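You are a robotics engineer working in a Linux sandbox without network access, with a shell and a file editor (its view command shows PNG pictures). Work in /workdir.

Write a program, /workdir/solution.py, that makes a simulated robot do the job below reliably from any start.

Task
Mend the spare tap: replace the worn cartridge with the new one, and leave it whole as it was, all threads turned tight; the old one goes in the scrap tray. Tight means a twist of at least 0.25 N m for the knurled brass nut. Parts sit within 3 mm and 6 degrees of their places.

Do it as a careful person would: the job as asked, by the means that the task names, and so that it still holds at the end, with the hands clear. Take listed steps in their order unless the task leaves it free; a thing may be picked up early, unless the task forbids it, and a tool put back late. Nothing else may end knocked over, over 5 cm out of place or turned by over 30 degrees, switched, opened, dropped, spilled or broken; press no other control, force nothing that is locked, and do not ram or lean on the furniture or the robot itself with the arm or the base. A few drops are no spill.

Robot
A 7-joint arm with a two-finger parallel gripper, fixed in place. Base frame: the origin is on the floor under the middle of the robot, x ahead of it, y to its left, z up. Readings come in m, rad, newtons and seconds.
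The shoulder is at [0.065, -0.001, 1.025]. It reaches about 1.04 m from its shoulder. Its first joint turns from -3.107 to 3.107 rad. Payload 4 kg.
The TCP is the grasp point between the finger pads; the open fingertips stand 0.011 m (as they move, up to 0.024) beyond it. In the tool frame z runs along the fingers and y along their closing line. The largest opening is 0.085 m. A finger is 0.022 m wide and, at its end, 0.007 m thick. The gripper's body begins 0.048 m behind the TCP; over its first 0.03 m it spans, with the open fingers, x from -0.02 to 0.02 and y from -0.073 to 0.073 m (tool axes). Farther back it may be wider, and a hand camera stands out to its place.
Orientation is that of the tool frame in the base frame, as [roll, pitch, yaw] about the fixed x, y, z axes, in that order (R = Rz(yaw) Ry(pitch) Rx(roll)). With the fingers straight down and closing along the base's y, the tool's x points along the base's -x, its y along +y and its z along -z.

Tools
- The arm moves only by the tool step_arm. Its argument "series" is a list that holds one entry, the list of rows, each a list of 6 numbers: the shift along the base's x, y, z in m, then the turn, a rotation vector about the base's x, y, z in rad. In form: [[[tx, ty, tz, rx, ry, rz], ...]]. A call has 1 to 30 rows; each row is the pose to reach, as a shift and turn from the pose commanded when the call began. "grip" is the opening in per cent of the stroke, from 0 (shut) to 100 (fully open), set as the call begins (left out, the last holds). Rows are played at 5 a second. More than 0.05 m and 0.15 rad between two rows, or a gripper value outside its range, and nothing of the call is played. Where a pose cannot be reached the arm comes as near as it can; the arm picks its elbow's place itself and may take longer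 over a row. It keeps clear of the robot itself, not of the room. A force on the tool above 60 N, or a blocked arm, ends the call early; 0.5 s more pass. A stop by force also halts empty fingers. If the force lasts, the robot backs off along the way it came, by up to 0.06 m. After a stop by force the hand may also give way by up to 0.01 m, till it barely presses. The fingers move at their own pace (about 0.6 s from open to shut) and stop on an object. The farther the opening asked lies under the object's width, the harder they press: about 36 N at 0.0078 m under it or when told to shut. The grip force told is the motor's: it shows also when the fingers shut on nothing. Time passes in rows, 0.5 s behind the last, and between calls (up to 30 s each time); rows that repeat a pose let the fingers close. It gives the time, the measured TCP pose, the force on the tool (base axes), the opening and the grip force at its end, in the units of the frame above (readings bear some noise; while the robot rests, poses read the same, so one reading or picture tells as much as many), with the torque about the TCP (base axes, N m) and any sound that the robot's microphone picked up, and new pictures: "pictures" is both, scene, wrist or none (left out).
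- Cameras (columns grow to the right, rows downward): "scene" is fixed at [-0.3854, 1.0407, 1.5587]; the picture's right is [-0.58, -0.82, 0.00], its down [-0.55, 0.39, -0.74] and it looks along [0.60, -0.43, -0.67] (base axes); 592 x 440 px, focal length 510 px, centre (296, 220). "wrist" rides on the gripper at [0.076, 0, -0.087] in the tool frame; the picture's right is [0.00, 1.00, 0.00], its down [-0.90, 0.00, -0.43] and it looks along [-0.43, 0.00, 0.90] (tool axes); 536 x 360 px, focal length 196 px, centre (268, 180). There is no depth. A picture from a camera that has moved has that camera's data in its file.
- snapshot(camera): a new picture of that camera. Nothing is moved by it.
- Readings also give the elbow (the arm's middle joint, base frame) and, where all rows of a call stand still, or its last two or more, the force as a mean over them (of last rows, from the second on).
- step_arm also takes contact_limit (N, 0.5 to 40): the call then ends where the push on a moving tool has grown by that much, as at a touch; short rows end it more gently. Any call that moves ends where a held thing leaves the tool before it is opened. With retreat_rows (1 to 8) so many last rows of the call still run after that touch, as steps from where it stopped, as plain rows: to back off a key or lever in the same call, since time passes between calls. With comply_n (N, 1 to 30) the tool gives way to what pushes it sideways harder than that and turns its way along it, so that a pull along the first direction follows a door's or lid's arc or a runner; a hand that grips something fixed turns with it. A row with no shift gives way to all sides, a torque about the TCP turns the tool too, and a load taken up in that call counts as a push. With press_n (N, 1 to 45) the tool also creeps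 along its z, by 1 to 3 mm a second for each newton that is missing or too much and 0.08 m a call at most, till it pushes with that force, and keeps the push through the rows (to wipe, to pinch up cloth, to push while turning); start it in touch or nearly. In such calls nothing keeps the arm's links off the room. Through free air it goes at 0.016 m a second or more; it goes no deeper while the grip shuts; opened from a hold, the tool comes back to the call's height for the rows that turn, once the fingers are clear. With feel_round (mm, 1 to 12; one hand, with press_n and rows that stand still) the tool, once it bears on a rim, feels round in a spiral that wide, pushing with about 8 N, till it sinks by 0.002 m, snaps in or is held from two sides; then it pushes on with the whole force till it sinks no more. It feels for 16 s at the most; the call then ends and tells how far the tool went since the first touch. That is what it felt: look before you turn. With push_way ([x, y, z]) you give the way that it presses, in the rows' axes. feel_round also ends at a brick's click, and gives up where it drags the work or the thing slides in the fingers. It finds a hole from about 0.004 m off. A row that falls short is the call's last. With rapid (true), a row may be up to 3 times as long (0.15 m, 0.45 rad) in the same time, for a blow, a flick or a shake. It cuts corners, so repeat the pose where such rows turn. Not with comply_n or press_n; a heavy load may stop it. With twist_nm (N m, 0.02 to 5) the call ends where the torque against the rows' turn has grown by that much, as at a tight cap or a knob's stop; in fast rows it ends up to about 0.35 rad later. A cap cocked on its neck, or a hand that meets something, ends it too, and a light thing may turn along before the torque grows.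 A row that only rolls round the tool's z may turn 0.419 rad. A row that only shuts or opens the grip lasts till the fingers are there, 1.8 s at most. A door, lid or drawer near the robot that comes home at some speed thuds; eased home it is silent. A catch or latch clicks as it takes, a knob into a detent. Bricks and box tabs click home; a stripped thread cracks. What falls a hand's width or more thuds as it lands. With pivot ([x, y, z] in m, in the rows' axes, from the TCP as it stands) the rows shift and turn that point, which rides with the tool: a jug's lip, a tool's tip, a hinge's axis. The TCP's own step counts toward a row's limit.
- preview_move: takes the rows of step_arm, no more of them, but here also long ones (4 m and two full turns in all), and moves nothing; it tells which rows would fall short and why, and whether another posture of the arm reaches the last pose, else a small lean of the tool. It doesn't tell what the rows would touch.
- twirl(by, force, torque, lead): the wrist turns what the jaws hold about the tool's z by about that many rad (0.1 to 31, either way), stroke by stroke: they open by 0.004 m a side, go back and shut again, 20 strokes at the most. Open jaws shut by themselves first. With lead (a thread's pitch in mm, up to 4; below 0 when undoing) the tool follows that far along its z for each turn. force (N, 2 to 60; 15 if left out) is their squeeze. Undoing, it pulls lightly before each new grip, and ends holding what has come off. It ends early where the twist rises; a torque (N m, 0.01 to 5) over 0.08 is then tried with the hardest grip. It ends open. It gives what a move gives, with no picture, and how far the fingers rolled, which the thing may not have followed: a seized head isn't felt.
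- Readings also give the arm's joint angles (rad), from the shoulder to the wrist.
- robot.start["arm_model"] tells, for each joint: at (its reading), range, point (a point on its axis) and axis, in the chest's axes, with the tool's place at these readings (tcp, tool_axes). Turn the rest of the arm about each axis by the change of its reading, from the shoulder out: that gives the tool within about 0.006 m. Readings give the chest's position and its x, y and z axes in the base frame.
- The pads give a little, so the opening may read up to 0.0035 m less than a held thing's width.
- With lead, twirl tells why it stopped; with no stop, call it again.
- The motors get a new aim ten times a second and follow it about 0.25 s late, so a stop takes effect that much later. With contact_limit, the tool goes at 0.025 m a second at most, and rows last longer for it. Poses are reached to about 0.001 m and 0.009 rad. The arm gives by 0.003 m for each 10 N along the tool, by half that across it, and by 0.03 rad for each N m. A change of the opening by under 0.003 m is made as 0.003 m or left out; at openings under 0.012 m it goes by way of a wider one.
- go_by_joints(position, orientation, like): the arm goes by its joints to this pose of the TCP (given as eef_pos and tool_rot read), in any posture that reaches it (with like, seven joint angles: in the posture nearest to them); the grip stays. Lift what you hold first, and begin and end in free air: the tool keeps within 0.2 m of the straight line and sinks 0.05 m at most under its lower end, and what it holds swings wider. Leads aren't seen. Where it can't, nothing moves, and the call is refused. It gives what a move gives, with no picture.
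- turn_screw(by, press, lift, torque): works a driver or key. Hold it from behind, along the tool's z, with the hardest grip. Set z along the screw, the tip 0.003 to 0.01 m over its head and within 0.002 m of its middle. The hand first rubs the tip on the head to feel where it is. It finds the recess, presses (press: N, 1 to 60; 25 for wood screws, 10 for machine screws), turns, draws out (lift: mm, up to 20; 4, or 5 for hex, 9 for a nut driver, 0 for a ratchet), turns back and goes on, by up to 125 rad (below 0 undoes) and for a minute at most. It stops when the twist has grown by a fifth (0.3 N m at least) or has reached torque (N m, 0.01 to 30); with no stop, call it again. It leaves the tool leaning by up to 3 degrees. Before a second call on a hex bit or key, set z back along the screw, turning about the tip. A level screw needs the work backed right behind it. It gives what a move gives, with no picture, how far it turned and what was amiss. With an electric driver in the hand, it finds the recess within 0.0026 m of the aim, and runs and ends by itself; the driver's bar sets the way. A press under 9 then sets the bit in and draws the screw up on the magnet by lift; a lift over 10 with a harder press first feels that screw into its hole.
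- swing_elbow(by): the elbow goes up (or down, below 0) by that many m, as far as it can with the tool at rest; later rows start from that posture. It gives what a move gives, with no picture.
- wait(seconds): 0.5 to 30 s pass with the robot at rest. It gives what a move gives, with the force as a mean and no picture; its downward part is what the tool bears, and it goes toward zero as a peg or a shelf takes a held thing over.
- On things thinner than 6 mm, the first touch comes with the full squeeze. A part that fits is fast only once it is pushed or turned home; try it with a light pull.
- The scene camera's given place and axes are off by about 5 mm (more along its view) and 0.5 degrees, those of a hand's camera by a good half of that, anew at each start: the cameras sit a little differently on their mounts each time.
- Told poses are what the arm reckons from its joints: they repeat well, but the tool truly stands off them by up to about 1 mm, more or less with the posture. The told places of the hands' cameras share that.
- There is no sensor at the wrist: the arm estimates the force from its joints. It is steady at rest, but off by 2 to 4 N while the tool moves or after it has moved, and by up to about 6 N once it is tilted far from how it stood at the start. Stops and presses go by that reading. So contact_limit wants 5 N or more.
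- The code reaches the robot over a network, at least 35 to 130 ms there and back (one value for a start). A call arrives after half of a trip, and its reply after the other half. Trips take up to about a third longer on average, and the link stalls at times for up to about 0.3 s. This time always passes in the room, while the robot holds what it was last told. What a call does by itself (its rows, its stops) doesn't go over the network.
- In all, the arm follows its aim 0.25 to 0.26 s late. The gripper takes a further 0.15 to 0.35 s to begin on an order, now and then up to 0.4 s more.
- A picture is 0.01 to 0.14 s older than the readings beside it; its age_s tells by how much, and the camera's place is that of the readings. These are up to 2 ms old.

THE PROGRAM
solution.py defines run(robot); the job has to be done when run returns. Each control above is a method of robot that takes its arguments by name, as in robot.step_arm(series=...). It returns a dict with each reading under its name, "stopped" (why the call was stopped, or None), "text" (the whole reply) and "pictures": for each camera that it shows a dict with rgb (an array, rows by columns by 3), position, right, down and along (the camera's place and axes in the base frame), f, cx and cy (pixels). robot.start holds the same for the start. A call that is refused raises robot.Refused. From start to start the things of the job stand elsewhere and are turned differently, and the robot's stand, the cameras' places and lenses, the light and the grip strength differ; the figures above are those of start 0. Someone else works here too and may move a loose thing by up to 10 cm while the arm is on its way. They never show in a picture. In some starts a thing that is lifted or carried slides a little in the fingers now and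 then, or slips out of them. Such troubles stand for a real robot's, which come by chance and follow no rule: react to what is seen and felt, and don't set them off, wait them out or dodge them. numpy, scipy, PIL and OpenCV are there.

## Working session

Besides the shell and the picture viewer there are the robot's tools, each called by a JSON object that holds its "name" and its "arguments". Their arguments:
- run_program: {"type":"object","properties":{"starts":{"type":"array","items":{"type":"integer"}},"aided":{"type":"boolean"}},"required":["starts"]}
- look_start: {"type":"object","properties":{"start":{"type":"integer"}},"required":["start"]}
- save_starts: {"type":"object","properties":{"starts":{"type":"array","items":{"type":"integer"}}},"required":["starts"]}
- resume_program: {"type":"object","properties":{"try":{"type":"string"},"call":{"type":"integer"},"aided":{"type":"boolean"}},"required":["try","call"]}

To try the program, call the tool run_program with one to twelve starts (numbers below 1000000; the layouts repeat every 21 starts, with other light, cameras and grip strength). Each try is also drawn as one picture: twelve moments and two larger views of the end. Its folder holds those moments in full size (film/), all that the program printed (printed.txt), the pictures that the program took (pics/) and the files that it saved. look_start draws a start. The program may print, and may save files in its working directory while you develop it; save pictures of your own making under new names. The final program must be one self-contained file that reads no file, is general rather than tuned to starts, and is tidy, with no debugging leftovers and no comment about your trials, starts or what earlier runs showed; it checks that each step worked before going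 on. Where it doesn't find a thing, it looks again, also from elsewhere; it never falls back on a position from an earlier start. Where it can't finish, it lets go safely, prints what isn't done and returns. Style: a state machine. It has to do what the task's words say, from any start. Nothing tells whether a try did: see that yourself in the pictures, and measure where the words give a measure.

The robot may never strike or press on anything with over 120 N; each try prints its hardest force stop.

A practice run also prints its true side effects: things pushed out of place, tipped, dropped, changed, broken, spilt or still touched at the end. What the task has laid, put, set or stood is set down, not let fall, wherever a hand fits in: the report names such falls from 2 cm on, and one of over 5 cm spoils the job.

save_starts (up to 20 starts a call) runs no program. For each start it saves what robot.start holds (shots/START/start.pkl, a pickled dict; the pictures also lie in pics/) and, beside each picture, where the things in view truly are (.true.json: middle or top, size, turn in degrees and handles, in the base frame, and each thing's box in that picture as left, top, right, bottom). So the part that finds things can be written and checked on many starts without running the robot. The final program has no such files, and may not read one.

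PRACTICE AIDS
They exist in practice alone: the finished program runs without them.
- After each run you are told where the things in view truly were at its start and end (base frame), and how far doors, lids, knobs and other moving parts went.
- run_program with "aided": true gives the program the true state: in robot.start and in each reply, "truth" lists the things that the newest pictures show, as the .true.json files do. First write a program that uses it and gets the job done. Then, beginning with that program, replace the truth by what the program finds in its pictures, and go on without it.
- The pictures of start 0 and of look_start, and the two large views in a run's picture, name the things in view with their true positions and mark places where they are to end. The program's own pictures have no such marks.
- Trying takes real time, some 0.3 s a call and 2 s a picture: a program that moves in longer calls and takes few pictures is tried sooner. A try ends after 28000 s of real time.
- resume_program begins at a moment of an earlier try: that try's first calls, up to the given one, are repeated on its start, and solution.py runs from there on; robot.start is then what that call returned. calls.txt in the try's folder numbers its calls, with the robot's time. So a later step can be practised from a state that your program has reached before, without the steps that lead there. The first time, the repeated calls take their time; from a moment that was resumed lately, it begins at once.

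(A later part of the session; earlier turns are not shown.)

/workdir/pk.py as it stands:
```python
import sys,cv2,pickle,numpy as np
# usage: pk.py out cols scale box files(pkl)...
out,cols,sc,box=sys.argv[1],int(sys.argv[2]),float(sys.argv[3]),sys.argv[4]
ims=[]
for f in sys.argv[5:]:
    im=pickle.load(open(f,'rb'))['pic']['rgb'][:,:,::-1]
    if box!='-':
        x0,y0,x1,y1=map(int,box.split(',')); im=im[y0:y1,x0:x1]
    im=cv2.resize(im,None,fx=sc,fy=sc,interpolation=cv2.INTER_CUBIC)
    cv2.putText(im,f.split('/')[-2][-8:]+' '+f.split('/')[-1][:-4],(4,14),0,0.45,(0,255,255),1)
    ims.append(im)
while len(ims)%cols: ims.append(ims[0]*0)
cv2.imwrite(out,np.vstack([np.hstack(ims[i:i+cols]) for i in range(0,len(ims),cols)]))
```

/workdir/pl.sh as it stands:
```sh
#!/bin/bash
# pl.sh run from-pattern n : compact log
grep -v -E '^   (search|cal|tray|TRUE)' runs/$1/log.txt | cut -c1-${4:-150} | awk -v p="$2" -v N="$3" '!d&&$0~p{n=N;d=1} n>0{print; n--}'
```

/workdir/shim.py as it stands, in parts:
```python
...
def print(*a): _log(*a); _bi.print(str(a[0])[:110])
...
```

```bash
cd /workdir; grep -n -E ' 4[01][0-9]\.| 42[0-9]\.| 43[0-3]\.' runs/033_start147/calls.txt | cut -c1-200 | head -30; head -3 runs/033_start147/calls.txt | cut -c1-200
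```

```text
220:220 406.1 s step_arm
221:221 407.0 s step_arm
222:222 407.1 s snapshot
223:223 409.0 s step_arm
224:224 409.9 s step_arm
225:225 410.9 s step_arm
226:226 412.8 s step_arm
227:227 417.7 s step_arm
228:228 418.7 s step_arm
229:229 419.6 s step_arm
230:230 420.6 s step_arm
231:231 422.4 s step_arm
232:232 428.0 s step_arm
233:233 429.2 s step_arm
234:234 430.0 s step_arm
1 5.4 s go_by_joints
2 6.3 s step_arm
3 6.4 s snapshot
```

```bash
cd /workdir; ./pl.sh 033_start136 'DROP new' 60 140 | grep -v -E 'MOVED' | head -50
```

```text
DROP new cartridge on the way at [0.303, 0.529, 0.97]
FIT: the new cartridge slipped out of the fingers
   at [0.5405, 0.3817, 0.9701] 0.0408 0.0  []
    [([0.34, 0.66, 0.757], -22.0, 90)]
[700.9] recover new cartridge (pic 56)
[702.4] search new cartridge (pic 56)
   find3 new cartridge 0.11 [0.517, 0.427, 0.873] tapframe [7.0, -2.0, 133.0] tilt 42 err [170.2, -225.1, 127.2] tilt 90
   find3 new cartridge 0.33 [0.346, 0.673, 0.758] tapframe [290.0, -96.0, 18.0] tilt 88 err [0.9, -0.4, 1.5] tilt 90
   find3 new cartridge 0.16 [0.335, 0.647, 0.761] tapframe [283.0, -69.0, 21.0] tilt 90 err [-0.1, 0.6, 4.2] tilt 90
   find3 new cartridge 0.31 [0.344, 0.674, 0.762] tapframe [292.0, -96.0, 22.0] tilt 96 err [-0.3, 0.4, 4.0] tilt 90
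[800.0] pick_up new cartridge (pic 74)
   grasp turn 2.03 lean -0.18 release -0.18 gap 0.085 room -0.006 r 0.72
      ['out of reach, approached as far as the arm can: row 8 (row 8: joint 4 at its end (1 is at the shoulder); short by 0.003 m and 0.122 
PICK_UP: row 1 steps farther than a row can; nothing moved
   at [0.3352, 0.6244, 0.9694] 0.0852 0.1  []
    [([0.34, 0.66, 0.757], -22.0, 90)]
[828.0] recover new cartridge (pic 74)
[836.6] search new cartridge (pic 74)
   find3 new cartridge 0.3 [0.346, 0.673, 0.758] tapframe [290.0, -96.0, 18.0] tilt 88 err [0.9, -0.4, 1.9] tilt 90
   find3 new cartridge 0.32 [0.346, 0.673, 0.758] tapframe [290.0, -96.0, 18.0] tilt 88 err [0.8, -0.3, 1.8] tilt 90
   find3 new cartridge 0.11 [0.517, 0.427, 0.873] tapframe [6.0, -2.0, 133.0] tilt 42 err [170.4, -225.4, 127.1] tilt 90
   find3 new cartridge 0.15 [0.335, 0.649, 0.761] tapframe [285.0, -70.0, 21.0] tilt 79 err [0.1, 2.3, 6.9] tilt 90
   find3 new cartridge 0.3 [0.344, 0.675, 0.763] tapframe [292.0, -96.0, 23.0] tilt 98 err [-0.1, 1.0, 4.3] tilt 90
[965.6] pick_up new cartridge (pic 95)
   grasp turn -1.4 lean 0 release 0 gap 0.085 room -0.001 r 0.72
[1011.7] set_down new cartridge (pic 95)
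   spot [0.22, 0.58, 0.74] radius 0.602 edge 0.084 tall 0.37 turn 0.7 ease 0.034
   lowered, excess 0.4 gap 0.074 29.7 F [0.6, 0.2, 0.8]
[1030.0] search new cartridge (pic 96)
   find3 new cartridge 0.43 [0.208, 0.573, 0.758] tapframe [341.0, 66.0, 18.0] tilt 89 err [0.2, -0.3, 1.0] tilt 90
[1044.1] pick_up new cartridge (pic 99)
   grasp turn -1.01 lean -0.18 release 1.2 gap 0.053 room 0.025 r 0.59
[1065.2] set_down new cartridge (pic 99)
   spot [0.22, 0.58, 0.74] radius 0.602 edge 0.084 tall 0.37 turn -0.35 ease 0.034
[1069.9] set_down new cartridge (pic 100)
   spot [0.14, 0.64, 0.74] radius 0.645 edge 0.07 tall 0.391 turn 0.0 ease 0.035
[1073.5] set_down new cartridge (pic 101)
   spot [0.52, 0.26, 0.74] radius 0.528 edge 0.067 tall 0.473 turn -0.7 ease 0.032
[1078.8] set_down new cartridge (pic 102)
   spot [0.72, 0.12, 0.74] radius 0.671 edge 0.105 tall 0.609 turn 0.35 ease 0.034
[1085.1] set_down new cartridge (pic 103)
   spot [0.66, 0.14, 0.74] radius 0.616 edge 0.081 tall 0.587 turn 1.4 ease 0.032
[1089.9] set_down new cartridge (pic 104)
   spot [0.46, 0.32, 0.74] radius 0.512 edge 0.069 tall 0.425 turn 0.7 ease 0.033
[1094.2] set_down new cartridge (pic 105)
   spot [0.38, 0.38, 0.74] radius 0.497 edge 0.056 tall 0.395 turn 0.7 ease 0.029
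[1097.5] set_down new cartridge (pic 106)
   spot [0.24, 0.52, 0.74] radius 0.55 edge 0.056 tall 0.392 turn -0.35 ease 0.034
[1103.0] set_down new cartridge (pic 107)
   spot [0.3, 0.46, 0.74] radius 0.519 edge 0.056 tall 0.383 turn -0.7 ease 0.027
```

```bash
cd /workdir; python3 pk.py tmp/o.png 3 1 - runs/033_start136/100_*.pkl runs/033_start136/101_*.pkl $(ls runs/033_start139/*set_down_new*.pkl | tail -3 | head -2) $(ls runs/033_start142/*set_down_new*.pkl | tail -6 | head -2)
cat > solution.py <<'E'
import numpy as np
def run(robot):
    def show(tag,r):
        print(tag,r['eef_pos'],r['force'],r['moment'][2],r['finger_gap'],r['joint angles'][6],(r['stopped'] or '')[:40],[l for l in r['text'].splitlines() if l.startswith('heard')])
    def rows(dz,rz,n): return [[[0,0,dz*k/n,0,0,rz*k/n] for k in range(1,n+1)]]
    show('start',robot.start)
    r=robot.step_arm(series=rows(.014,0,5),contact_limit=7); show('pull',r)
    if r['stopped']:
        for i in range(3): show('wait',robot.wait(seconds=1))
        r=robot.step_arm(series=rows(.01,0,5),contact_limit=5); show('pull',r)
    t=robot.snapshot(camera='scene')['truth']; print([(x['name'],x['centre'],x['yaw'],x['tilt']) for x in t if x['name'] in('spare tap','knurled brass nut')])
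E
```

```text
(no output)
```

View /workdir/tmp/o.png

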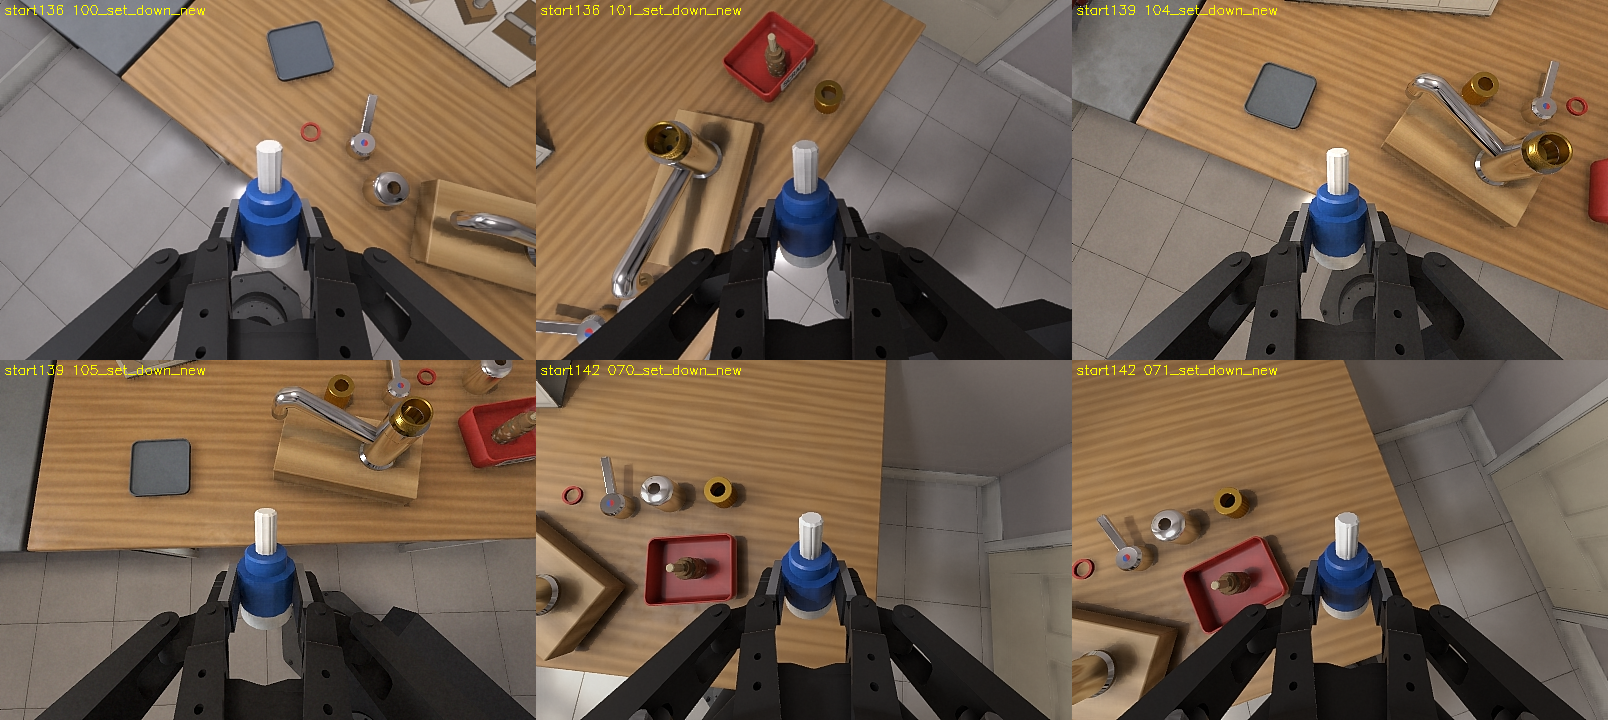

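{"name": "resume_program", "arguments": {"try": "033_start147", "call": 231, "aided": true}}

```text
start 147: the program ran to its end; ended at 430 s after 6 calls; force stops 0; side effects: tp nut is still touched; picture: runs/034_start147/film.png
truly, at the start (base frame, m): spare tap middle [0.288, 0.573, 0.806], turned -65.0 degrees; new cartridge middle [0.061, 0.843, 0.781], turned -40.0 degrees; chrome dome middle [0.31, 0.524, 0.879], turned -65.0 degrees; tap lever middle [0.297, 0.553, 0.918], turned -65.0 degrees; scrap top [0.495, 0.389, 0.744], turned -66.0 degrees
truly, at the end (base frame, m): spare tap middle [0.288, 0.573, 0.806], turned -65.0 degrees; new cartridge middle [0.061, 0.843, 0.781], turned -40.0 degrees; red washer middle [0.31, 0.524, 0.884], turned -65.0 degrees; knurled brass nut middle [0.31, 0.524, 0.892], turned 49.0 degrees; chrome dome middle [0.46, 0.521, 0.761], turned -108.0 degrees; tap lever middle [0.549, 0.241, 0.756], turned -1.0 degrees; worn cartridge middle [0.31, 0.524, 0.88], turned -65.0 degrees; scrap top [0.495, 0.389, 0.744], turned -66.0 degrees; scrap tray middle [0.495, 0.389, 0.755], turned -66.0 degrees; spares insert middle [0.061, 0.843, 0.744], turned -40.0 degrees
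start [0.3107, 0.5243, 0.8921] [-1.9, -0.7, 1.5] -0.07 0.0487 -2.279  []
pull [0.3107, 0.5244, 0.8923] [-1.6, 0.3, 0.4] -0.2 0.0487 -2.279 stopped in row 3: the force on the tool  []
wait [0.3107, 0.5243, 0.8921] [-1.6, 0.4, 0.5] -0.22 0.0487 -2.279  []
wait [0.3107, 0.5243, 0.8921] [-1.6, 0.4, 0.5] -0.21 0.0487 -2.279  []
wait [0.3107, 0.5243, 0.8921] [-1.6, 0.4, 0.5] -0.21 0.0487 -2.279  []
pull [0.3107, 0.524, 0.9025] [-0.7, -0.1, -0.7] -0.17 0.0487 -2.288  []
[('spare tap', [0.288, 0.573, 0.806], -65.0, 0), ('knurled brass nut', [0.31, 0.524, 0.892], 49.0, 0)]
```

```bash
cd /workdir; grep -h -B3 -E 'out of reach|blocked' runs/033_*/log.txt | grep -E 'out of reach|blocked|grasp|spot|^\[' | sed -e 's/out of reach, approached as far as the arm can//' | cut -c1-210 | head -70
```

```text
[800.0] pick_up new cartridge (pic 74)
   grasp turn 2.03 lean -0.18 release -0.18 gap 0.085 room -0.006 r 0.72
      [': row 8 (row 8: joint 4 at its end (1 is at the shoulder); short by 0.003 m and 0.122 rad)']  [0.3352, 0.6244, 0.9694]
[606.5] pick_up nut (pic 56)
   grasp turn 1.41 lean -0.18 release 1.2 gap 0.066 room 0.031 r 0.67
      [': row 13 (row 13: joint 4 at its end (1 is at the shoulder); short by 0.003 m and 0.105 rad)']  [0.5877, 0.4096, 0.9687]
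[640.4] pick_up nut (pic 59)
   grasp turn 1.97 lean -0.18 release 1.2 gap 0.074 room 0.031 r 0.67
      [': row 14 (row 14: joint 4 at its end (1 is at the shoulder); short by 0.003 m and 0.105 rad)']  [0.5907, 0.4066, 0.9682]
[839.1] pick_up nut (pic 79)
   grasp turn -0.62 lean 0.8 release 0.82 gap 0.073 room 0.141 r 0.86
      [': row 3 (row 3: joint 4 at its end (1 is at the shoulder); short by 0.013 m and 0.087 rad)']  [0.6601, 0.3579, 0.9693]
[1698.3] pick_up dome (pic 149)
   grasp turn -2.85 lean -0.37 release 1.2 gap 0.077 room 0.021 r 0.81
      [': row 3 (row 3: joint 4 at its end (1 is at the shoulder); short by 0.009 m and 0.087 rad)']  [0.4048, 0.6, 0.9692]
[1727.6] set_down dome (pic 149)
   spot [0.52, 0.48, 0.74] radius 0.665 edge 0.368 tall 0.299 turn 1.4 ease 0.032
      [': row 3 (row 3: joint 4 at its end (1 is at the shoulder); short by 0.004 m and 0.052 rad)']  [0.4312, 0.6834, 0.9695]
[1778.0] pick_up dome (pic 153)
   grasp turn 1.42 lean -0.37 release 1.2 gap 0.074 room 0.043 r 0.66
      [': row 9 (row 9: joint 4 at its end (1 is at the shoulder); short by 0.002 m and 0.052 rad)']  [0.6254, 0.348, 0.9684]
[1811.8] pick_up dome (pic 156)
   grasp turn 1.97 lean -0.37 release 1.2 gap 0.085 room 0.039 r 0.66
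      [': row 14 (row 14: joint 3, 4, 5, 6 at its end (1 is at the shoulder); short by 0.003 m and 0.105 rad)']  [0.6155, 0.3517, 0.9677]
[315.1] recover washer (pic 24)
[316.6] search washer (pic 24)
SEARCH: the arm was stopped: stopped in row 9: the arm was blocked (arm near the robot's body); the commanded pose is now the measured one
   at [0.1615, 0.4786, 1.0623] 0.0853 0.1 stopped in row 9: the arm was blocked (arm near th []
[359.8] recover washer (pic 33)
[360.8] search washer (pic 33)
SEARCH: the arm was stopped: stopped in row 2: the arm was blocked (arm near the robot's body); the commanded pose is now the measured one
   at [0.1619, 0.4774, 1.0596] 0.0853 0.0 stopped in row 2: the arm was blocked (arm near th []
[361.8] recover washer (pic 33)
[362.8] search washer (pic 33)
SEARCH: the arm was stopped: stopped in row 2: the arm was blocked (arm near the robot's body); the commanded pose is now the measured one
   at [0.1629, 0.4768, 1.0583] 0.0853 0.0 stopped in row 2: the arm was blocked (arm near th []
[363.8] recover washer (pic 33)
[364.8] search washer (pic 33)
SEARCH: the arm was stopped: stopped in row 2: the arm was blocked (arm near the robot's body); the commanded pose is now the measured one
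   at [0.1629, 0.4767, 1.0585] 0.0853 0.0 stopped in row 2: the arm was blocked (arm near th []
[365.7] recover washer (pic 33)
[366.7] search washer (pic 33)
SEARCH: the arm was stopped: stopped in row 2: the arm was blocked (arm near the robot's body); the commanded pose is now the measured one
   at [0.1631, 0.4765, 1.0582] 0.0853 0.0 stopped in row 2: the arm was blocked (arm near th []
[367.6] recover washer (pic 33)
[368.6] search washer (pic 33)
SEARCH: the arm was stopped: stopped in row 2: the arm was blocked (arm near the robot's body); the commanded pose is now the measured one
   at [0.1633, 0.4765, 1.0579] 0.0853 0.1 stopped in row 2: the arm was blocked (arm near th []
[607.5] recover washer (pic 55)
[609.7] search washer (pic 55)
      [': row 3 (row 3: joint 4 at its end (1 is at the shoulder); short by 0.01 m and 0.07 rad)']  [0.4284, 0.5926, 0.9695]
      [': row 1 (row 1: joint 4 at its end (1 is at the shoulder); short by 0.006 m and 0.052 rad)']  [0.4304, 0.5951, 0.9688]
      [': row 3 (row 3: joint 4 at its end (1 is at the shoulder); short by 0.011 m and 0.087 rad)']  [0.4254, 0.5924, 0.9701]
      [': row 1 (row 1: joint 4 at its end (1 is at the shoulder); short by 0.006 m and 0.052 rad)']  [0.4277, 0.5949, 0.9689]
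[705.7] pick_up washer (pic 73)
   grasp turn 0.2 lean 1.2 release 1.2 gap 0.032 room 0.034 r 0.99
      [': row 2 (row 2: joint 4 at its end (1 is at the shoulder); short by 0.003 m and 0.017 rad)']  [0.4584, 0.5715, 0.9689]
[714.0] recover washer (pic 73)
[724.7] search washer (pic 73)
      [': row 3 (row 3: joint 4 at its end (1 is at the shoulder); short by 0.01 m and 0.07 rad)']  [0.4276, 0.5926, 0.9693]
      [': row 1 (row 1: joint 4 at its end (1 is at the shoulder); short by 0.006 m and 0.052 rad)']  [0.4309, 0.5949, 0.9689]
      [': row 3 (row 3: joint 4 at its end (1 is at the shoulder); short by 0.011 m and 0.087 rad)']  [0.4269, 0.5915, 0.9692]
      [': row 1 (row 1: joint 4 at its end (1 is at the shoulder); short by 0.006 m and 0.052 rad)']  [0.4289, 0.5938, 0.9689]
      [': row 3 (row 3: joint 4 at its end (1 is at the shoulder); short by 0.01 m and 0.07 rad)']  [0.4575, 0.5736, 0.9698]
      [': row 1 (row 1: joint 4 at its end (1 is at the shoulder); short by 0.006 m and 0.052 rad)']  [0.4589, 0.5761, 0.9694]
[842.2] pick_up washer (pic 94)
   grasp turn -0.21 lean 1.1 release 1.1 gap 0.023 room 0.006 r 0.99
      [': row 2 (row 2: joint 4 at its end (1 is at the shoulder); short by 0.006 m and 0.035 rad)']  [0.4245, 0.5923, 0.9693]
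[874.9] recover washer (pic 94)
[891.7] search washer (pic 94)
```

```bash
cd /workdir; ./pl.sh 033_start141 'DROP washer' 200 150 | grep -v -E '^     |^   at|recover|arm was stopped|hold|lowered|^    \[' | head -90; awk '$1>340 && $1<362' runs/033_start141/joints.txt | cut -c1-150
```

```text
DROP washer on the way at [0.318, 0.56, 0.971]
SET_DOWN: the washer slipped out of the fingers
[316.6] search washer (pic 24)
   find3 washer 0.11 [0.223, 0.601, 0.758] tapframe [158.0, -60.0, 18.0] tilt 92 err [-73.1, 32.4, -23.9] tilt 0
[360.8] search washer (pic 33)
[362.8] search washer (pic 33)
[364.8] search washer (pic 33)
[366.7] search washer (pic 33)
[368.6] search washer (pic 33)
[370.5] search washer (pic 33)
   find3 washer 0.07 [0.159, 0.497, 0.758] tapframe [214.0, 49.0, 18.0] tilt 89 err [-136.6, -72.4, -24.0] tilt 0
   find3 washer 0.61 [0.296, 0.569, 0.779] tapframe [83.0, -32.0, 39.0] tilt 0 err [-0.2, -0.4, -2.9] tilt 0
[423.6] pick_up washer (pic 45)
   grasp turn -2.75 lean 0.3 release 0.3 gap 0.045 room 0.005 r 0.61
[452.9] set_down washer (pic 45)
   spot [0.22, 0.66, 0.74] radius 0.679 edge 0.235 tall 0.202 turn 0.7 ease 0.028
[475.3] take_off worn cartridge (pic 46)
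   tap [0.3758, 0.53] err [-1.5, -0.3] spout err -0.2 1
[490.0] scrap worn cartridge (pic 47)
   standing worn cartridge 0.43 [0.494, 0.351, 0.765] tilt 0 err [-0.4, -0.3, -0.2] tilt 0
[510.4] locate new cartridge (pic 49)
   grasp turn 0.0 lean 0.4 release 0.4 gap 0.053 room 0.063 r 0.8
   standing new cartridge 0.44 [0.039, 0.803, 0.765] tilt 0 err [-0.7, -0.6, -1.1] tilt 0
[517.4] pick_up new cartridge (pic 50)
   grasp turn 0.0 lean 0.4 release 0.4 gap 0.053 room 0.062 r 0.8
[529.6] set_down new cartridge (pic 50)
   spot [0.34, 0.4, 0.74] radius 0.488 edge 0.137 tall 0.372 turn -1.05 ease 0.033
[548.8] locate new cartridge (pic 51)
   grasp turn -0.6 lean 0 release 0 gap 0.053 room 0.032 r 0.49
   standing new cartridge 0.42 [0.341, 0.4, 0.76] tilt 0 err [-0.3, -0.2, -1.3] tilt 0
[555.2] pick_up new cartridge (pic 52)
   grasp turn -0.6 lean 0 release 0 gap 0.053 room 0.032 r 0.49
[567.2] fit new cartridge (pic 52)
   tap [0.3762, 0.531] err [-1.2, 0.7] spout err 0.0 0
[583.2] inspect new cartridge (pic 53)
   tap [0.3761, 0.5307] err [-1.3, 0.4] spout err -0.1 1
[584.5] locate washer (pic 54)
   grasp turn 0.8 lean 0 release 0 gap 0.045 room 0.023 r 0.68
   standing washer 0.66 [0.219, 0.66, 0.742] tilt 0 err [-1.1, 0.1, 0.0] tilt 0
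[589.5] pick_up washer (pic 55)
   grasp turn 0.8 lean 0 release 0 gap 0.045 room 0.023 r 0.68
[603.2] fit washer (pic 55)
DROP washer on the way at [0.306, 0.585, 0.969]
FIT: the washer slipped out of the fingers
[609.7] search washer (pic 55)
   find3 washer 0.19 [0.381, 0.541, 0.898] tapframe [-4.0, -10.0, 158.0] tilt 102 err [-229.8, -300.3, 139.6] tilt 90
   find3 washer 0.35 [0.612, 0.841, 0.758] tapframe [-214.0, -327.0, 18.0] tilt 89 err [1.3, 0.3, 0.0] tilt 90
   find3 washer 0.41 [0.542, 0.365, 0.758] tapframe [-177.0, 153.0, 18.0] tilt 102 err [-69.2, -475.7, 0.0] tilt 90
   find3 washer 0.35 [0.614, 0.845, 0.758] tapframe [-215.0, -330.0, 18.0] tilt 93 err [3.1, 3.6, 0.1] tilt 90
[705.7] pick_up washer (pic 73)
   grasp turn 0.2 lean 1.2 release 1.2 gap 0.032 room 0.034 r 0.99
PICK_UP: row 1 steps farther than a row can; nothing moved
[724.7] search washer (pic 73)
   find3 washer 0.33 [0.612, 0.841, 0.758] tapframe [-213.0, -327.0, 18.0] tilt 90 err [1.2, 0.3, 0.0] tilt 90
   find3 washer 0.38 [0.612, 0.841, 0.758] tapframe [-213.0, -326.0, 18.0] tilt 89 err [1.0, -0.3, 0.0] tilt 90
   find3 washer 0.17 [0.385, 0.539, 0.901] tapframe [-8.0, -9.0, 161.0] tilt 99 err [-225.8, -302.4, 142.8] tilt 90
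   find3 washer 0.45 [0.562, 0.336, 0.758] tapframe [-200.0, 180.0, 18.0] tilt 98 err [-48.5, -504.6, 0.1] tilt 90
   find3 washer 0.43 [0.613, 0.84, 0.758] tapframe [-214.0, -325.0, 18.0] tilt 92 err [1.9, -1.3, 0.1] tilt 90
[842.2] pick_up washer (pic 94)
   grasp turn -0.21 lean 1.1 release 1.1 gap 0.023 room 0.006 r 0.99
PICK_UP: the fingers missed the washer
[891.7] search washer (pic 94)
   find3 washer 0.36 [0.612, 0.841, 0.758] tapframe [-214.0, -327.0, 18.0] tilt 90 err [1.4, 0.3, 0.0] tilt 90
   find3 washer 0.34 [0.612, 0.841, 0.758] tapframe [-213.0, -327.0, 18.0] tilt 90 err [1.1, 0.2, 0.0] tilt 90
   find3 washer 0.2 [0.381, 0.541, 0.898] tapframe [-4.0, -11.0, 158.0] tilt 104 err [-229.8, -300.1, 140.0] tilt 90
   find3 washer 0.43 [0.564, 0.334, 0.758] tapframe [-201.0, 183.0, 18.0] tilt 98 err [-47.4, -506.9, 0.1] tilt 90
   find3 washer 0.44 [0.613, 0.84, 0.758] tapframe [-214.0, -325.0, 18.0] tilt 92 err [1.9, -1.1, 0.0] tilt 90
[1008.4] pick_up washer (pic 115)
   grasp turn -0.21 lean 1.1 release 1.1 gap 0.022 room 0.006 r 0.99
PICK_UP: the fingers missed the washer
[1055.0] search washer (pic 115)
   find3 washer 0.4 [0.613, 0.84, 0.758] tapframe [-214.0, -326.0, 18.0] tilt 91 err [2.1, -0.8, 0.0] tilt 90
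   find3 washer 0.37 [0.612, 0.841, 0.758] tapframe [-213.0, -326.0, 18.0] tilt 89 err [1.2, -0.2, 0.0] tilt 90
   find3 washer 0.2 [0.381, 0.542, 0.9] tapframe [-4.0, -12.0, 160.0] tilt 103 err [-229.7, -299.0, 141.9] tilt 90
   find3 washer 0.39 [0.552, 0.308, 0.758] tapframe [-191.0, 209.0, 18.0] tilt 103 err [-59.1, -532.6, -0.0] tilt 90
   find3 washer 0.42 [0.614, 0.843, 0.758] tapframe [-215.0, -329.0, 18.0] tilt 97 err [3.2, 2.3, 0.1] tilt 90
[1167.3] pick_up washer (pic 136)
   grasp turn 0.2 lean 1.2 release 1.2 gap 0.038 room 0.031 r 0.99
PICK_UP: the fingers missed the washer
[1212.3] search washer (pic 136)
   find3 washer 0.34 [0.613, 0.842, 0.758] tapframe [-214.0, -327.0, 18.0] tilt 90 err [1.5, 0.6, 0.0] tilt 90
   find3 washer 0.31 [0.612, 0.841, 0.758] tapframe [-213.0, -326.0, 18.0] tilt 89 err [1.2, -0.2, 0.0] tilt 90
   find3 washer 0.2 [0.381, 0.542, 0.9] tapframe [-4.0, -12.0, 160.0] tilt 104 err [-229.8, -299.2, 141.7] tilt 90
   find3 washer 0.37 [0.548, 0.361, 0.758] tapframe [-183.0, 157.0, 18.0] tilt 77
   find3 washer 0.39 [0.613, 0.84, 0.758] tapframe [-214.0, -326.0, 18.0] tilt 91 err [1.5, -0.7, 0.1] tilt 90
[1331.6] pick_up washer (pic 157)
   grasp turn 2.2 lean 0 release 1.2 gap 0.047 room 0.0 r 0.61
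PICK_UP: the fingers missed the washer
RECOVER: too many attempts at RECOVER
[1366.3] give_up washer (pic 157)
340.6 search [1.16, 0.78, 0.37, 0.73, -0.26, 1.67, 0.12] az 1.03 r 0.61 z 1.04 turn -0.0 lean -0.0
341.6 search [1.16, 0.78, 0.37, 0.73, -0.26, 1.66, 0.12] az 1.03 r 0.61 z 1.04 turn 0.0 lean -0.0
345.1 search [1.25, 0.7, 0.68, 0.95, -0.42, 1.6, -1.18] az 0.96 r 0.57 z 1.04 turn -1.43 lean -0.0
346.1 search [1.25, 0.7, 0.68, 0.95, -0.42, 1.6, -1.18] az 0.96 r 0.57 z 1.04 turn -1.43 lean -0.0
349.6 search [1.33, -0.11, 0.72, 1.85, 0.13, 0.88, -0.12] az 0.53 r 0.43 z 1.11 turn 0.0 lean 0.5
350.7 search [1.33, -0.11, 0.72, 1.85, 0.14, 0.88, -0.12] az 0.54 r 0.43 z 1.11 turn -0.0 lean 0.5
352.8 search [1.58, -0.09, 0.49, 1.85, 0.09, 0.87, -0.08] az 1.04 r 0.43 z 1.11 turn -0.0 lean 0.5
353.8 search [1.58, -0.09, 0.49, 1.85, 0.09, 0.87, -0.08] az 1.04 r 0.43 z 1.11 turn -0.0 lean 0.5
355.9 search [1.74, -0.07, 0.19, 1.84, 0.04, 0.87, -0.04] az 1.54 r 0.43 z 1.11 turn -0.0 lean 0.5
357.0 search [1.74, -0.07, 0.19, 1.84, 0.03, 0.87, -0.03] az 1.54 r 0.43 z 1.11 turn -0.01 lean 0.5
359.8 search [1.75, 0.24, 0.36, 1.6, 0.09, 1.03, -0.55] az 1.36 r 0.49 z 1.06 turn -0.47 lean 0.33
360.8 recover [1.75, 0.23, 0.36, 1.6, 0.09, 1.03, -0.55] az 1.36 r 0.49 z 1.06 turn -0.47 lean 0.33
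361.8 search [1.75, 0.24, 0.36, 1.6, 0.09, 1.04, -0.58] az 1.36 r 0.49 z 1.06 turn -0.5 lean 0.32
```

```bash
cd /workdir; ./pl.sh 033_start145 'locate new' 12 150; ./pl.sh 033_start142 'locate new' 100 150 | grep -v -E 'set_down|^     ' | head -50; python3 pk.py tmp/o.png 2 1 - runs/033_start145/001_*.pkl runs/033_start142/001_*.pkl
```

```text
[337.1] locate new cartridge (pic 24)
   grasp turn 0.0 lean 0.3 release 0.3 gap 0.053 room 0.078 r 0.74
   standing new cartridge 0.4 [0.194, 0.731, 0.766] tilt 0 err [0.7, 0.4, -0.8] tilt 0
[343.9] pick_up new cartridge (pic 25)
   grasp turn 0.0 lean 0.3 release 0.3 gap 0.053 room 0.081 r 0.74
[356.7] set_down new cartridge (pic 25)
   spot [0.16, 0.6, 0.74] radius 0.608 edge 0.102 tall 0.354 turn -0.35 ease 0.033
DROP new cartridge on the way at [0.121, 0.529, 0.97]
SET_DOWN: the new cartridge slipped out of the fingers
   at [0.1207, 0.5295, 0.9697] 0.0413 0.1  ['heard: thud, thud']
    [([-0.595, 0.521, 0.018], -91.0, 90)]
[361.2] recover new cartridge (pic 25)
[336.2] locate new cartridge (pic 28)
   grasp turn -0.0 lean 0.4 release 0.4 gap 0.053 room 0.107 r 0.8
   standing new cartridge 0.47 [0.017, 0.815, 0.765] tilt 0 err [0.3, -0.1, -1.7] tilt 0
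[342.4] pick_up new cartridge (pic 29)
   grasp turn 0.0 lean 0.4 release 0.4 gap 0.053 room 0.119 r 0.81
   spot [0.54, 0.36, 0.74] radius 0.6 edge 0.21 tall 0.475 turn 1.75 ease 0.032
DROP new cartridge on the way at [0.018, 0.79, 0.97]
SET_DOWN: the new cartridge slipped out of the fingers
   at [0.6081, 0.2963, 0.9697] 0.0412 0.2  ['heard: thud']
    [([0.033, 0.608, 0.758], 100.0, 90)]
[359.1] recover new cartridge (pic 29)
[360.4] search new cartridge (pic 29)
   find3 new cartridge 0.06 [0.612, 0.275, 0.757] tapframe [-299.0, -353.0, 17.0] tilt 90 err [590.8, -323.8, -0.6] tilt 90
   MOVED spares insert [-0.018, 0.827, 0.744] [-0.021, 0.83, 0.744] -51.0
   find3 new cartridge 0.45 [0.048, 0.611, 0.758] tapframe [179.0, 97.0, 18.0] tilt 89 err [0.5, 0.8, 0.3] tilt 90
[418.4] pick_up new cartridge (pic 41)
   grasp turn 1.7 lean -0.37 release 1.19 gap 0.052 room 0.021 r 0.61
   spot [0.54, 0.36, 0.74] radius 0.6 edge 0.21 tall 0.475 turn 1.4 ease 0.032
   spot [0.52, 0.3, 0.74] radius 0.549 edge 0.182 tall 0.537 turn 1.05 ease 0.033
   spot [0.48, 0.24, 0.74] radius 0.484 edge 0.165 tall 0.607 turn 0.7 ease 0.034
   spot [0.58, 0.42, 0.74] radius 0.668 edge 0.224 tall 0.405 turn 1.4 ease 0.031
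   spot [0.6, 0.34, 0.74] radius 0.638 edge 0.154 tall 0.482 turn 0.35 ease 0.034
SET_DOWN: the new cartridge slipped out of the fingers
   at [0.5244, 0.2425, 0.9708] 0.0189 2.6 stopped in row 10: the held thing left the tool; t ['heard: thud']
    [([0.509, 0.196, 0.758], -53.0, 91)]
[467.1] recover new cartridge (pic 45)
[468.6] search new cartridge (pic 45)
   find3 new cartridge 0.12 [0.521, 0.221, 0.759] tapframe [-326.0, -250.0, 19.0] tilt 94 err [-0.2, 16.4, -0.4] tilt 90
   find3 new cartridge 0.41 [0.499, 0.185, 0.758] tapframe [-355.0, -219.0, 18.0] tilt 91 err [-0.1, -0.3, -0.2] tilt 90
   find3 new cartridge 0.12 [0.188, 0.468, 0.863] tapframe [3.0, 2.0, 123.0] tilt 29 err [-318.6, 279.1, 117.4] tilt 90
   find3 new cartridge 0.18 [0.496, 0.19, 0.77] tapframe [-350.0, -217.0, 30.0] tilt 97 err [-3.2, 3.6, 10.5] tilt 90
   find3 new cartridge 0.39 [0.499, 0.185, 0.757] tapframe [-355.0, -219.0, 17.0] tilt 90 err [-0.1, -0.1, -0.5] tilt 90
[588.3] pick_up new cartridge (pic 66)
   grasp turn 0.32 lean -0.37 release 1.2 gap 0.053 room 0.071 r 0.48
   spot [0.54, 0.34, 0.74] radius 0.588 edge 0.196 tall 0.493 turn 1.05 ease 0.033
   spot [0.58, 0.4, 0.74] radius 0.656 edge 0.21 tall 0.425 turn 1.05 ease 0.033
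   spot [0.52, 0.28, 0.74] radius 0.539 edge 0.167 tall 0.557 turn 0.7 ease 0.034
   spot [0.48, 0.22, 0.74] radius 0.474 edge 0.151 tall 0.625 turn 0.7 ease 0.034
   spot [0.6, 0.32, 0.74] radius 0.628 edge 0.14 tall 0.502 turn 0.35 ease 0.034
   spot [0.58, 0.26, 0.74] radius 0.581 edge 0.112 tall 0.565 turn 0.0 ease 0.035
SET_DOWN: too many attempts at SET_DOWN
[633.5] give_up new cartridge (pic 72)
   spot [0.46, 0.16, 0.74] radius 0.431 edge 0.102 tall 0.684 turn 0.7 ease 0.034
   spot [0.54, 0.2, 0.74] radius 0.52 edge 0.095 tall 0.633 turn 0.7 ease 0.034
   spot [0.4, 0.2, 0.74] radius 0.394 edge 0.088 tall 0.632 turn 1.05 ease 0.033
   spot [0.48, 0.1, 0.74] radius 0.432 edge 0.067 tall 0.745 turn 0.7 ease 0.034
[669.3] leave new cartridge (pic 76)
Not done: the new cartridge is not home on the tap; the washer is not home on the tap; the nut is not home on the tap; the dome is not home on the tap
```

View /workdir/tmp/o.png

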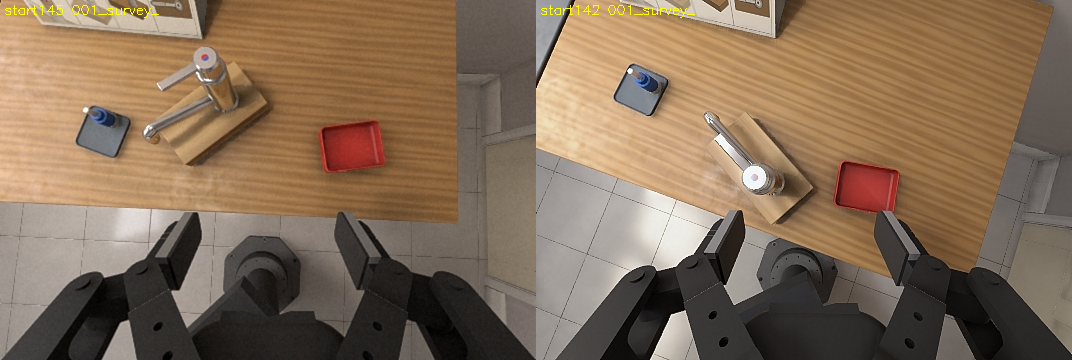

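```bash
cd /workdir; ./pl.sh 033_start137 'DROP nut on the way' 400 140 | grep -v -E '^     |recover|hold|roll|twirl|   tap |find3.* 0\.[012]|inspect|press|fit |locate|standing' | head -120
```

```text
DROP nut on the way at [0.366, 0.596, 0.97]
SET_DOWN: the nut slipped out of the fingers
   at [0.3658, 0.5959, 0.971] 0.0542 0.0  ['heard: thud']
    [([0.4, 0.566, 0.755], -53.0, 180)]
[416.8] search nut (pic 31)
   MOVED spare tap [0.205, 0.577, 0.806] [0.241, 0.533, 0.806] 66.0
[541.6] pick_up nut (pic 52)
   grasp turn -1.8 lean -0.18 release 1.2 gap 0.066 room 0.028 r 0.66
[569.7] set_down nut (pic 52)
   spot [0.58, 0.42, 0.74] radius 0.668 edge 0.319 tall 0.371 turn 1.4 ease 0.032
   lowered, excess -0.3 gap 0.0479 43.8 F [-0.9, -3.7, 2.6]
[591.4] search nut (pic 53)
   find3 nut 0.43 [0.585, 0.419, 0.765] tapframe [-312.0, 192.0, 25.0] tilt 89 err [-0.2, 1.2, 1.3] tilt 90
[606.5] pick_up nut (pic 56)
   grasp turn 1.41 lean -0.18 release 1.2 gap 0.066 room 0.031 r 0.67
PICK_UP: row 1 steps farther than a row can; nothing moved
   at [0.5877, 0.4096, 0.9687] 0.0672 0.0  []
    [([0.586, 0.417, 0.764], 30.0, 90)]
[626.4] search nut (pic 56)
   find3 nut 0.46 [0.585, 0.419, 0.765] tapframe [-312.0, 192.0, 25.0] tilt 89 err [-0.1, 1.4, 0.9] tilt 90
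[640.4] pick_up nut (pic 59)
   grasp turn 1.97 lean -0.18 release 1.2 gap 0.074 room 0.031 r 0.67
PICK_UP: row 1 steps farther than a row can; nothing moved
   at [0.5907, 0.4066, 0.9682] 0.0752 0.1  []
    [([0.586, 0.417, 0.764], 30.0, 90)]
[660.2] search nut (pic 59)
   find3 nut 0.46 [0.585, 0.419, 0.765] tapframe [-312.0, 192.0, 25.0] tilt 89 err [-0.2, 1.3, 1.1] tilt 90
[674.0] pick_up nut (pic 62)
   grasp turn -1.72 lean 0 release 0.02 gap 0.066 room 0.038 r 0.67
[694.1] set_down nut (pic 62)
   spot [0.58, 0.36, 0.74] radius 0.632 edge 0.277 tall 0.431 turn 0.0 ease 0.035
   lowered, excess 0.4 gap 0.0479 43.3 F [-0.4, 1.1, -0.8]
[711.8] search nut (pic 63)
   find3 nut 0.43 [0.585, 0.354, 0.765] tapframe [-306.0, 257.0, 25.0] tilt 87 err [-1.1, 0.7, 1.1] tilt 90
[727.0] pick_up nut (pic 66)
   grasp turn -2.85 lean -0.18 release 1.2 gap 0.073 room 0.041 r 0.63
[753.5] set_down nut (pic 66)
   spot [0.6, 0.38, 0.74] radius 0.66 edge 0.277 tall 0.415 turn 1.4 ease 0.031
SET_DOWN: the nut slipped out of the fingers
   at [0.6049, 0.3707, 0.8069] 0.0371 0.0 stopped in row 3: the held thing left the tool; th []
    [([0.679, 0.348, 0.767], -108.0, 101)]
[774.9] search nut (pic 67)
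   find3 nut 0.43 [0.798, 0.455, 0.765] tapframe [-528.0, 175.0, 25.0] tilt 89 err [0.2, 1.0, 1.2] tilt 90
[839.1] pick_up nut (pic 79)
   grasp turn -0.62 lean 0.8 release 0.82 gap 0.073 room 0.141 r 0.86
[863.7] set_down nut (pic 79)
   spot [0.6, 0.34, 0.74] radius 0.638 edge 0.249 tall 0.455 turn 0.0 ease 0.034
   lowered, excess 0.8 gap 0.0549 43.2 F [0.2, -1.6, 1.4]
[879.8] search nut (pic 80)
   find3 nut 0.48 [0.6, 0.345, 0.766] tapframe [-320.0, 268.0, 26.0] tilt 88 err [0.3, 1.4, 1.8] tilt 90
[896.4] pick_up nut (pic 83)
   grasp turn 2.38 lean -0.18 release 1.2 gap 0.066 room 0.042 r 0.64
[916.0] set_down nut (pic 83)
   spot [0.62, 0.36, 0.74] radius 0.666 edge 0.249 tall 0.436 turn 1.4 ease 0.032
   lowered, excess 1.8 gap 0.0483 43.6 F [-0.7, -2.7, 2.4]
[934.7] search nut (pic 84)
   find3 nut 0.49 [0.62, 0.362, 0.756] tapframe [-341.0, 252.0, 16.0] tilt 0 err [-0.4, 0.9, -0.1] tilt 0
[950.1] pick_up nut (pic 87)
   grasp turn 0.0 lean 0 release 0 gap 0.067 room 0.073 r 0.67
[973.1] set_down nut (pic 87)
   spot [0.58, 0.36, 0.74] radius 0.632 edge 0.277 tall 0.431 turn 0.0 ease 0.035
   lowered, excess 0.7 gap 0.0486 42.8 F [-0.3, -0.7, -0.1]
[988.6] take_off washer (pic 88)
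[1003.9] set_down washer (pic 89)
   spot [0.4, 0.58, 0.74] radius 0.672 edge 0.354 tall 0.199 turn -1.4 ease 0.032
   lowered, excess 0.3 gap 0.0353 21.2 F [-1.8, 1.3, -0.3]
[1022.5] take_off worn cartridge (pic 90)
DROP worn cartridge on the rise at [0.264, 0.584, 0.943]
TAKE_OFF: the worn cartridge slipped out of the fingers
   at [0.2645, 0.5842, 0.9431] 0.0413 0.1  []
    [([0.263, 0.581, 0.88], 72.0, 0)]
[1050.4] search worn cartridge (pic 91)
   find3 worn cartridge 0.4 [0.263, 0.582, 0.865] tapframe [-0.0, 1.0, 125.0] tilt 0 err [-0.0, 0.8, -0.1] tilt 0
[1155.6] take_off worn cartridge (pic 109)
[1181.3] scrap worn cartridge (pic 110)
   lowered, excess 1.5 gap 0.0343 43.3 F [0.6, 0.3, -0.6]
   grasp turn 0.0 lean 0.3 release 0.3 gap 0.053 room 0.098 r 0.75
[1208.6] pick_up new cartridge (pic 113)
   grasp turn 0.0 lean 0.3 release 0.3 gap 0.053 room 0.099 r 0.75
[1220.7] set_down new cartridge (pic 113)
   spot [0.28, 0.44, 0.74] radius 0.492 edge 0.172 tall 0.362 turn 1.05 ease 0.033
   lowered, excess 39.8 gap 0.0343 43.7 F [-1.0, 0.4, 0.4]
[1231.8] set_down new cartridge (pic 114)
   spot [0.4, 0.36, 0.74] radius 0.495 edge 0.2 tall 0.419 turn 1.05 ease 0.033
   lowered, excess -0.2 gap 0.0343 43.9 F [-0.5, 0.6, 0.3]
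   grasp turn 0.0 lean 0 release 0 gap 0.053 room 0.03 r 0.5
[1257.0] pick_up new cartridge (pic 116)
   grasp turn 0.2 lean 0 release 0 gap 0.053 room 0.033 r 0.5
   lowered, excess 0.9 gap 0.0347 43.9 F [-0.5, 1.7, -1.1]
   grasp turn -1.4 lean 0 release 0 gap 0.045 room 0.032 r 0.67
[1295.7] pick_up washer (pic 119)
   grasp turn -1.4 lean 0 release 0 gap 0.045 room 0.032 r 0.67
   lowered, excess 0.1 gap 0.0347 17.1 F [-0.3, 1.8, 0.2]
   grasp turn 0.0 lean 0 release 0 gap 0.067 room 0.038 r 0.63
[1333.6] pick_up nut (pic 122)
   grasp turn 0.0 lean 0 release 0 gap 0.067 room 0.039 r 0.63
   lowered, excess 0.4 gap 0.0486 43.8 F [-1.0, 0.5, -0.1]
[1362.7] tighten nut (pic 123)
   grasp turn -0.6 lean 0 release 0 gap 0.074 room 0.03 r 0.61
[1496.5] pick_up dome (pic 125)
   grasp turn -0.6 lean 0 release 0 gap 0.074 room 0.03 r 0.61
PICK_UP: the dome slipped out of the fingers
   at [0.4791, 0.4397, 0.8398] 0.0553 0.4  []
    [([0.479, 0.44, 0.832], -134.0, 0)]
[1511.0] search dome (pic 125)
   find3 dome 0.47 [0.453, 0.731, 0.769] tapframe [-159.0, -182.0, 29.0] tilt 87 err [0.7, -0.3, 1.3] tilt 90
[1647.9] pick_up dome (pic 146)
   grasp turn 0.43 lean 0.7 release 0.7 gap 0.065 room 0.017 r 0.82
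PICK_UP: the fingers missed the dome
   at [0.4541, 0.7227, 0.7784] 0.0203 43.7  []
    [([0.434, 0.731, 0.772], -71.0, 130)]
[1682.8] search dome (pic 146)
   find3 dome 0.55 [0.426, 0.727, 0.766] tapframe [-133.0, -172.0, 26.0] tilt 171 err [-0.1, 0.9, 0.4] tilt 173
[1698.3] pick_up dome (pic 149)
   grasp turn -2.85 lean -0.37 release 1.2 gap 0.077 room 0.021 r 0.81
[1727.6] set_down dome (pic 149)
   spot [0.52, 0.48, 0.74] radius 0.665 edge 0.368 tall 0.299 turn 1.4 ease 0.032
SET_DOWN: row 1 steps farther than a row can; nothing moved
   at [0.4312, 0.6834, 0.9695] 0.056 43.7  []
    [([0.43, 0.691, 0.952], -85.0, 177)]
```

```bash
cd /workdir; for f in runs/0{2[0-9],3[0-3]}_*/log.txt; do awk -v f=$f '/^DROP/{d=NR} /slipped out/&&NR!=d+1{s=$0; getline a; while(a!~/^   at/&&(getline a)>0); getline t; print substr(f,6,12), s, "|", a, t}' $f; done 2>/dev/null | sed -e 's/slipped out of the fingers//; s/stopped in row [0-9]*: //; s/  */ /g' | cut -c1-190
```

```text
024_start49/ PICK_UP: the nut | at [0.4947, 0.3862, 0.8158] 0.0372 0.0 the held thing left the tool; th [] [([0.483, 0.358, 0.755], 164.0, 180)]
026_start65/ TAKE_OFF: the worn cartridge | at [0.2507, 0.483, 0.9709] 0.0324 2.1 [] [([0.248, 0.474, 0.898], 33.0, 19)]
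026_start67/ SET_DOWN: the new cartridge | at [0.1786, 0.6583, 0.817] 0.0121 35.2 the held thing left the tool; th [] [([0.18, 0.661, 0.776], 87.0, 0)]
026_start69/ SET_DOWN: the lever | at [0.5394, 0.465, 0.9705] 0.0336 0.0 ['heard: thud'] [([0.562, 0.487, 0.795], -148.0, 147)]
026_start69/ PICK_UP: the lever | at [0.6538, 0.308, 0.8401] 0.0444 0.0 [] [([0.637, 0.316, 0.764], -44.0, 15)]
028_start79/ TAKE_OFF: the dome | at [0.1896, 0.4654, 0.9353] 0.0384 2.9 the held thing left the tool; th ['heard: pop'] [([0.19, 0.466, 0.881], -71.0, 0)]
028_start82/ FIT: the washer | at [0.4644, 0.5283, 0.9697] 0.0332 0.0 the held thing left the tool; t ['heard: thud'] [([0.476, 0.53, 0.782], -14.0, 0)]
028_start85/ UNSCREW: the nut | at [0.3377, 0.5294, 0.97] 0.0487 0.0 [] [([0.344, 0.525, 0.904], 93.0, 21)]
029_start88/ TAKE_OFF: the lever | at [0.3512, 0.4801, 0.9668] 0.044 0.1 ['heard: pop'] [([0.315, 0.499, 0.886], 140.0, 114)]
029_start97/ SET_DOWN: the washer | at [0.4654, 0.4203, 0.8029] 0.0328 0.1 the held thing left the tool; th [] [([0.477, 0.386, 0.743], 168.0, 179)]
029_start97/ SET_DOWN: the new cartridge | at [0.1339, 0.6573, 0.9701] 0.0348 0.4 [] [([0.135, 0.659, 0.859], -83.0, 1)]
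033_start137 SET_DOWN: the nut | at [0.6049, 0.3707, 0.8069] 0.0371 0.0 the held thing left the tool; th [] [([0.679, 0.348, 0.767], -108.0, 101)]
033_start137 PICK_UP: the dome | at [0.4791, 0.4397, 0.8398] 0.0553 0.4 [] [([0.479, 0.44, 0.832], -134.0, 0)]
033_start139 TAKE_OFF: the dome | at [0.3081, 0.4456, 0.9389] 0.0336 2.5 the held thing left the tool; th [] [([0.309, 0.446, 0.881], -56.0, 0)]
033_start139 PICK_UP: the dome | at [0.6389, 0.2012, 0.8185] 0.0024 2.4 the held thing left the tool; th [] [([0.637, 0.201, 0.761], -56.0, 0)]
033_start139 SET_DOWN: the new cartridge | at [0.2217, 0.5672, 0.9702] 0.0 22.9 the held thing left the tool; th ['heard: thud'] [([0.181, 0.612, 0.776], -25.0, 0)]
033_start142 TAKE_OFF: the dome | at [0.1903, 0.4649, 0.9356] 0.0368 2.6 the held thing left the tool; th ['heard: pop'] [([0.19, 0.466, 0.881], -75.0, 0)]
033_start142 SET_DOWN: the new cartridge | at [0.5244, 0.2425, 0.9708] 0.0189 2.6 the held thing left the tool; t ['heard: thud'] [([0.509, 0.196, 0.758], -53.0, 91)]
```

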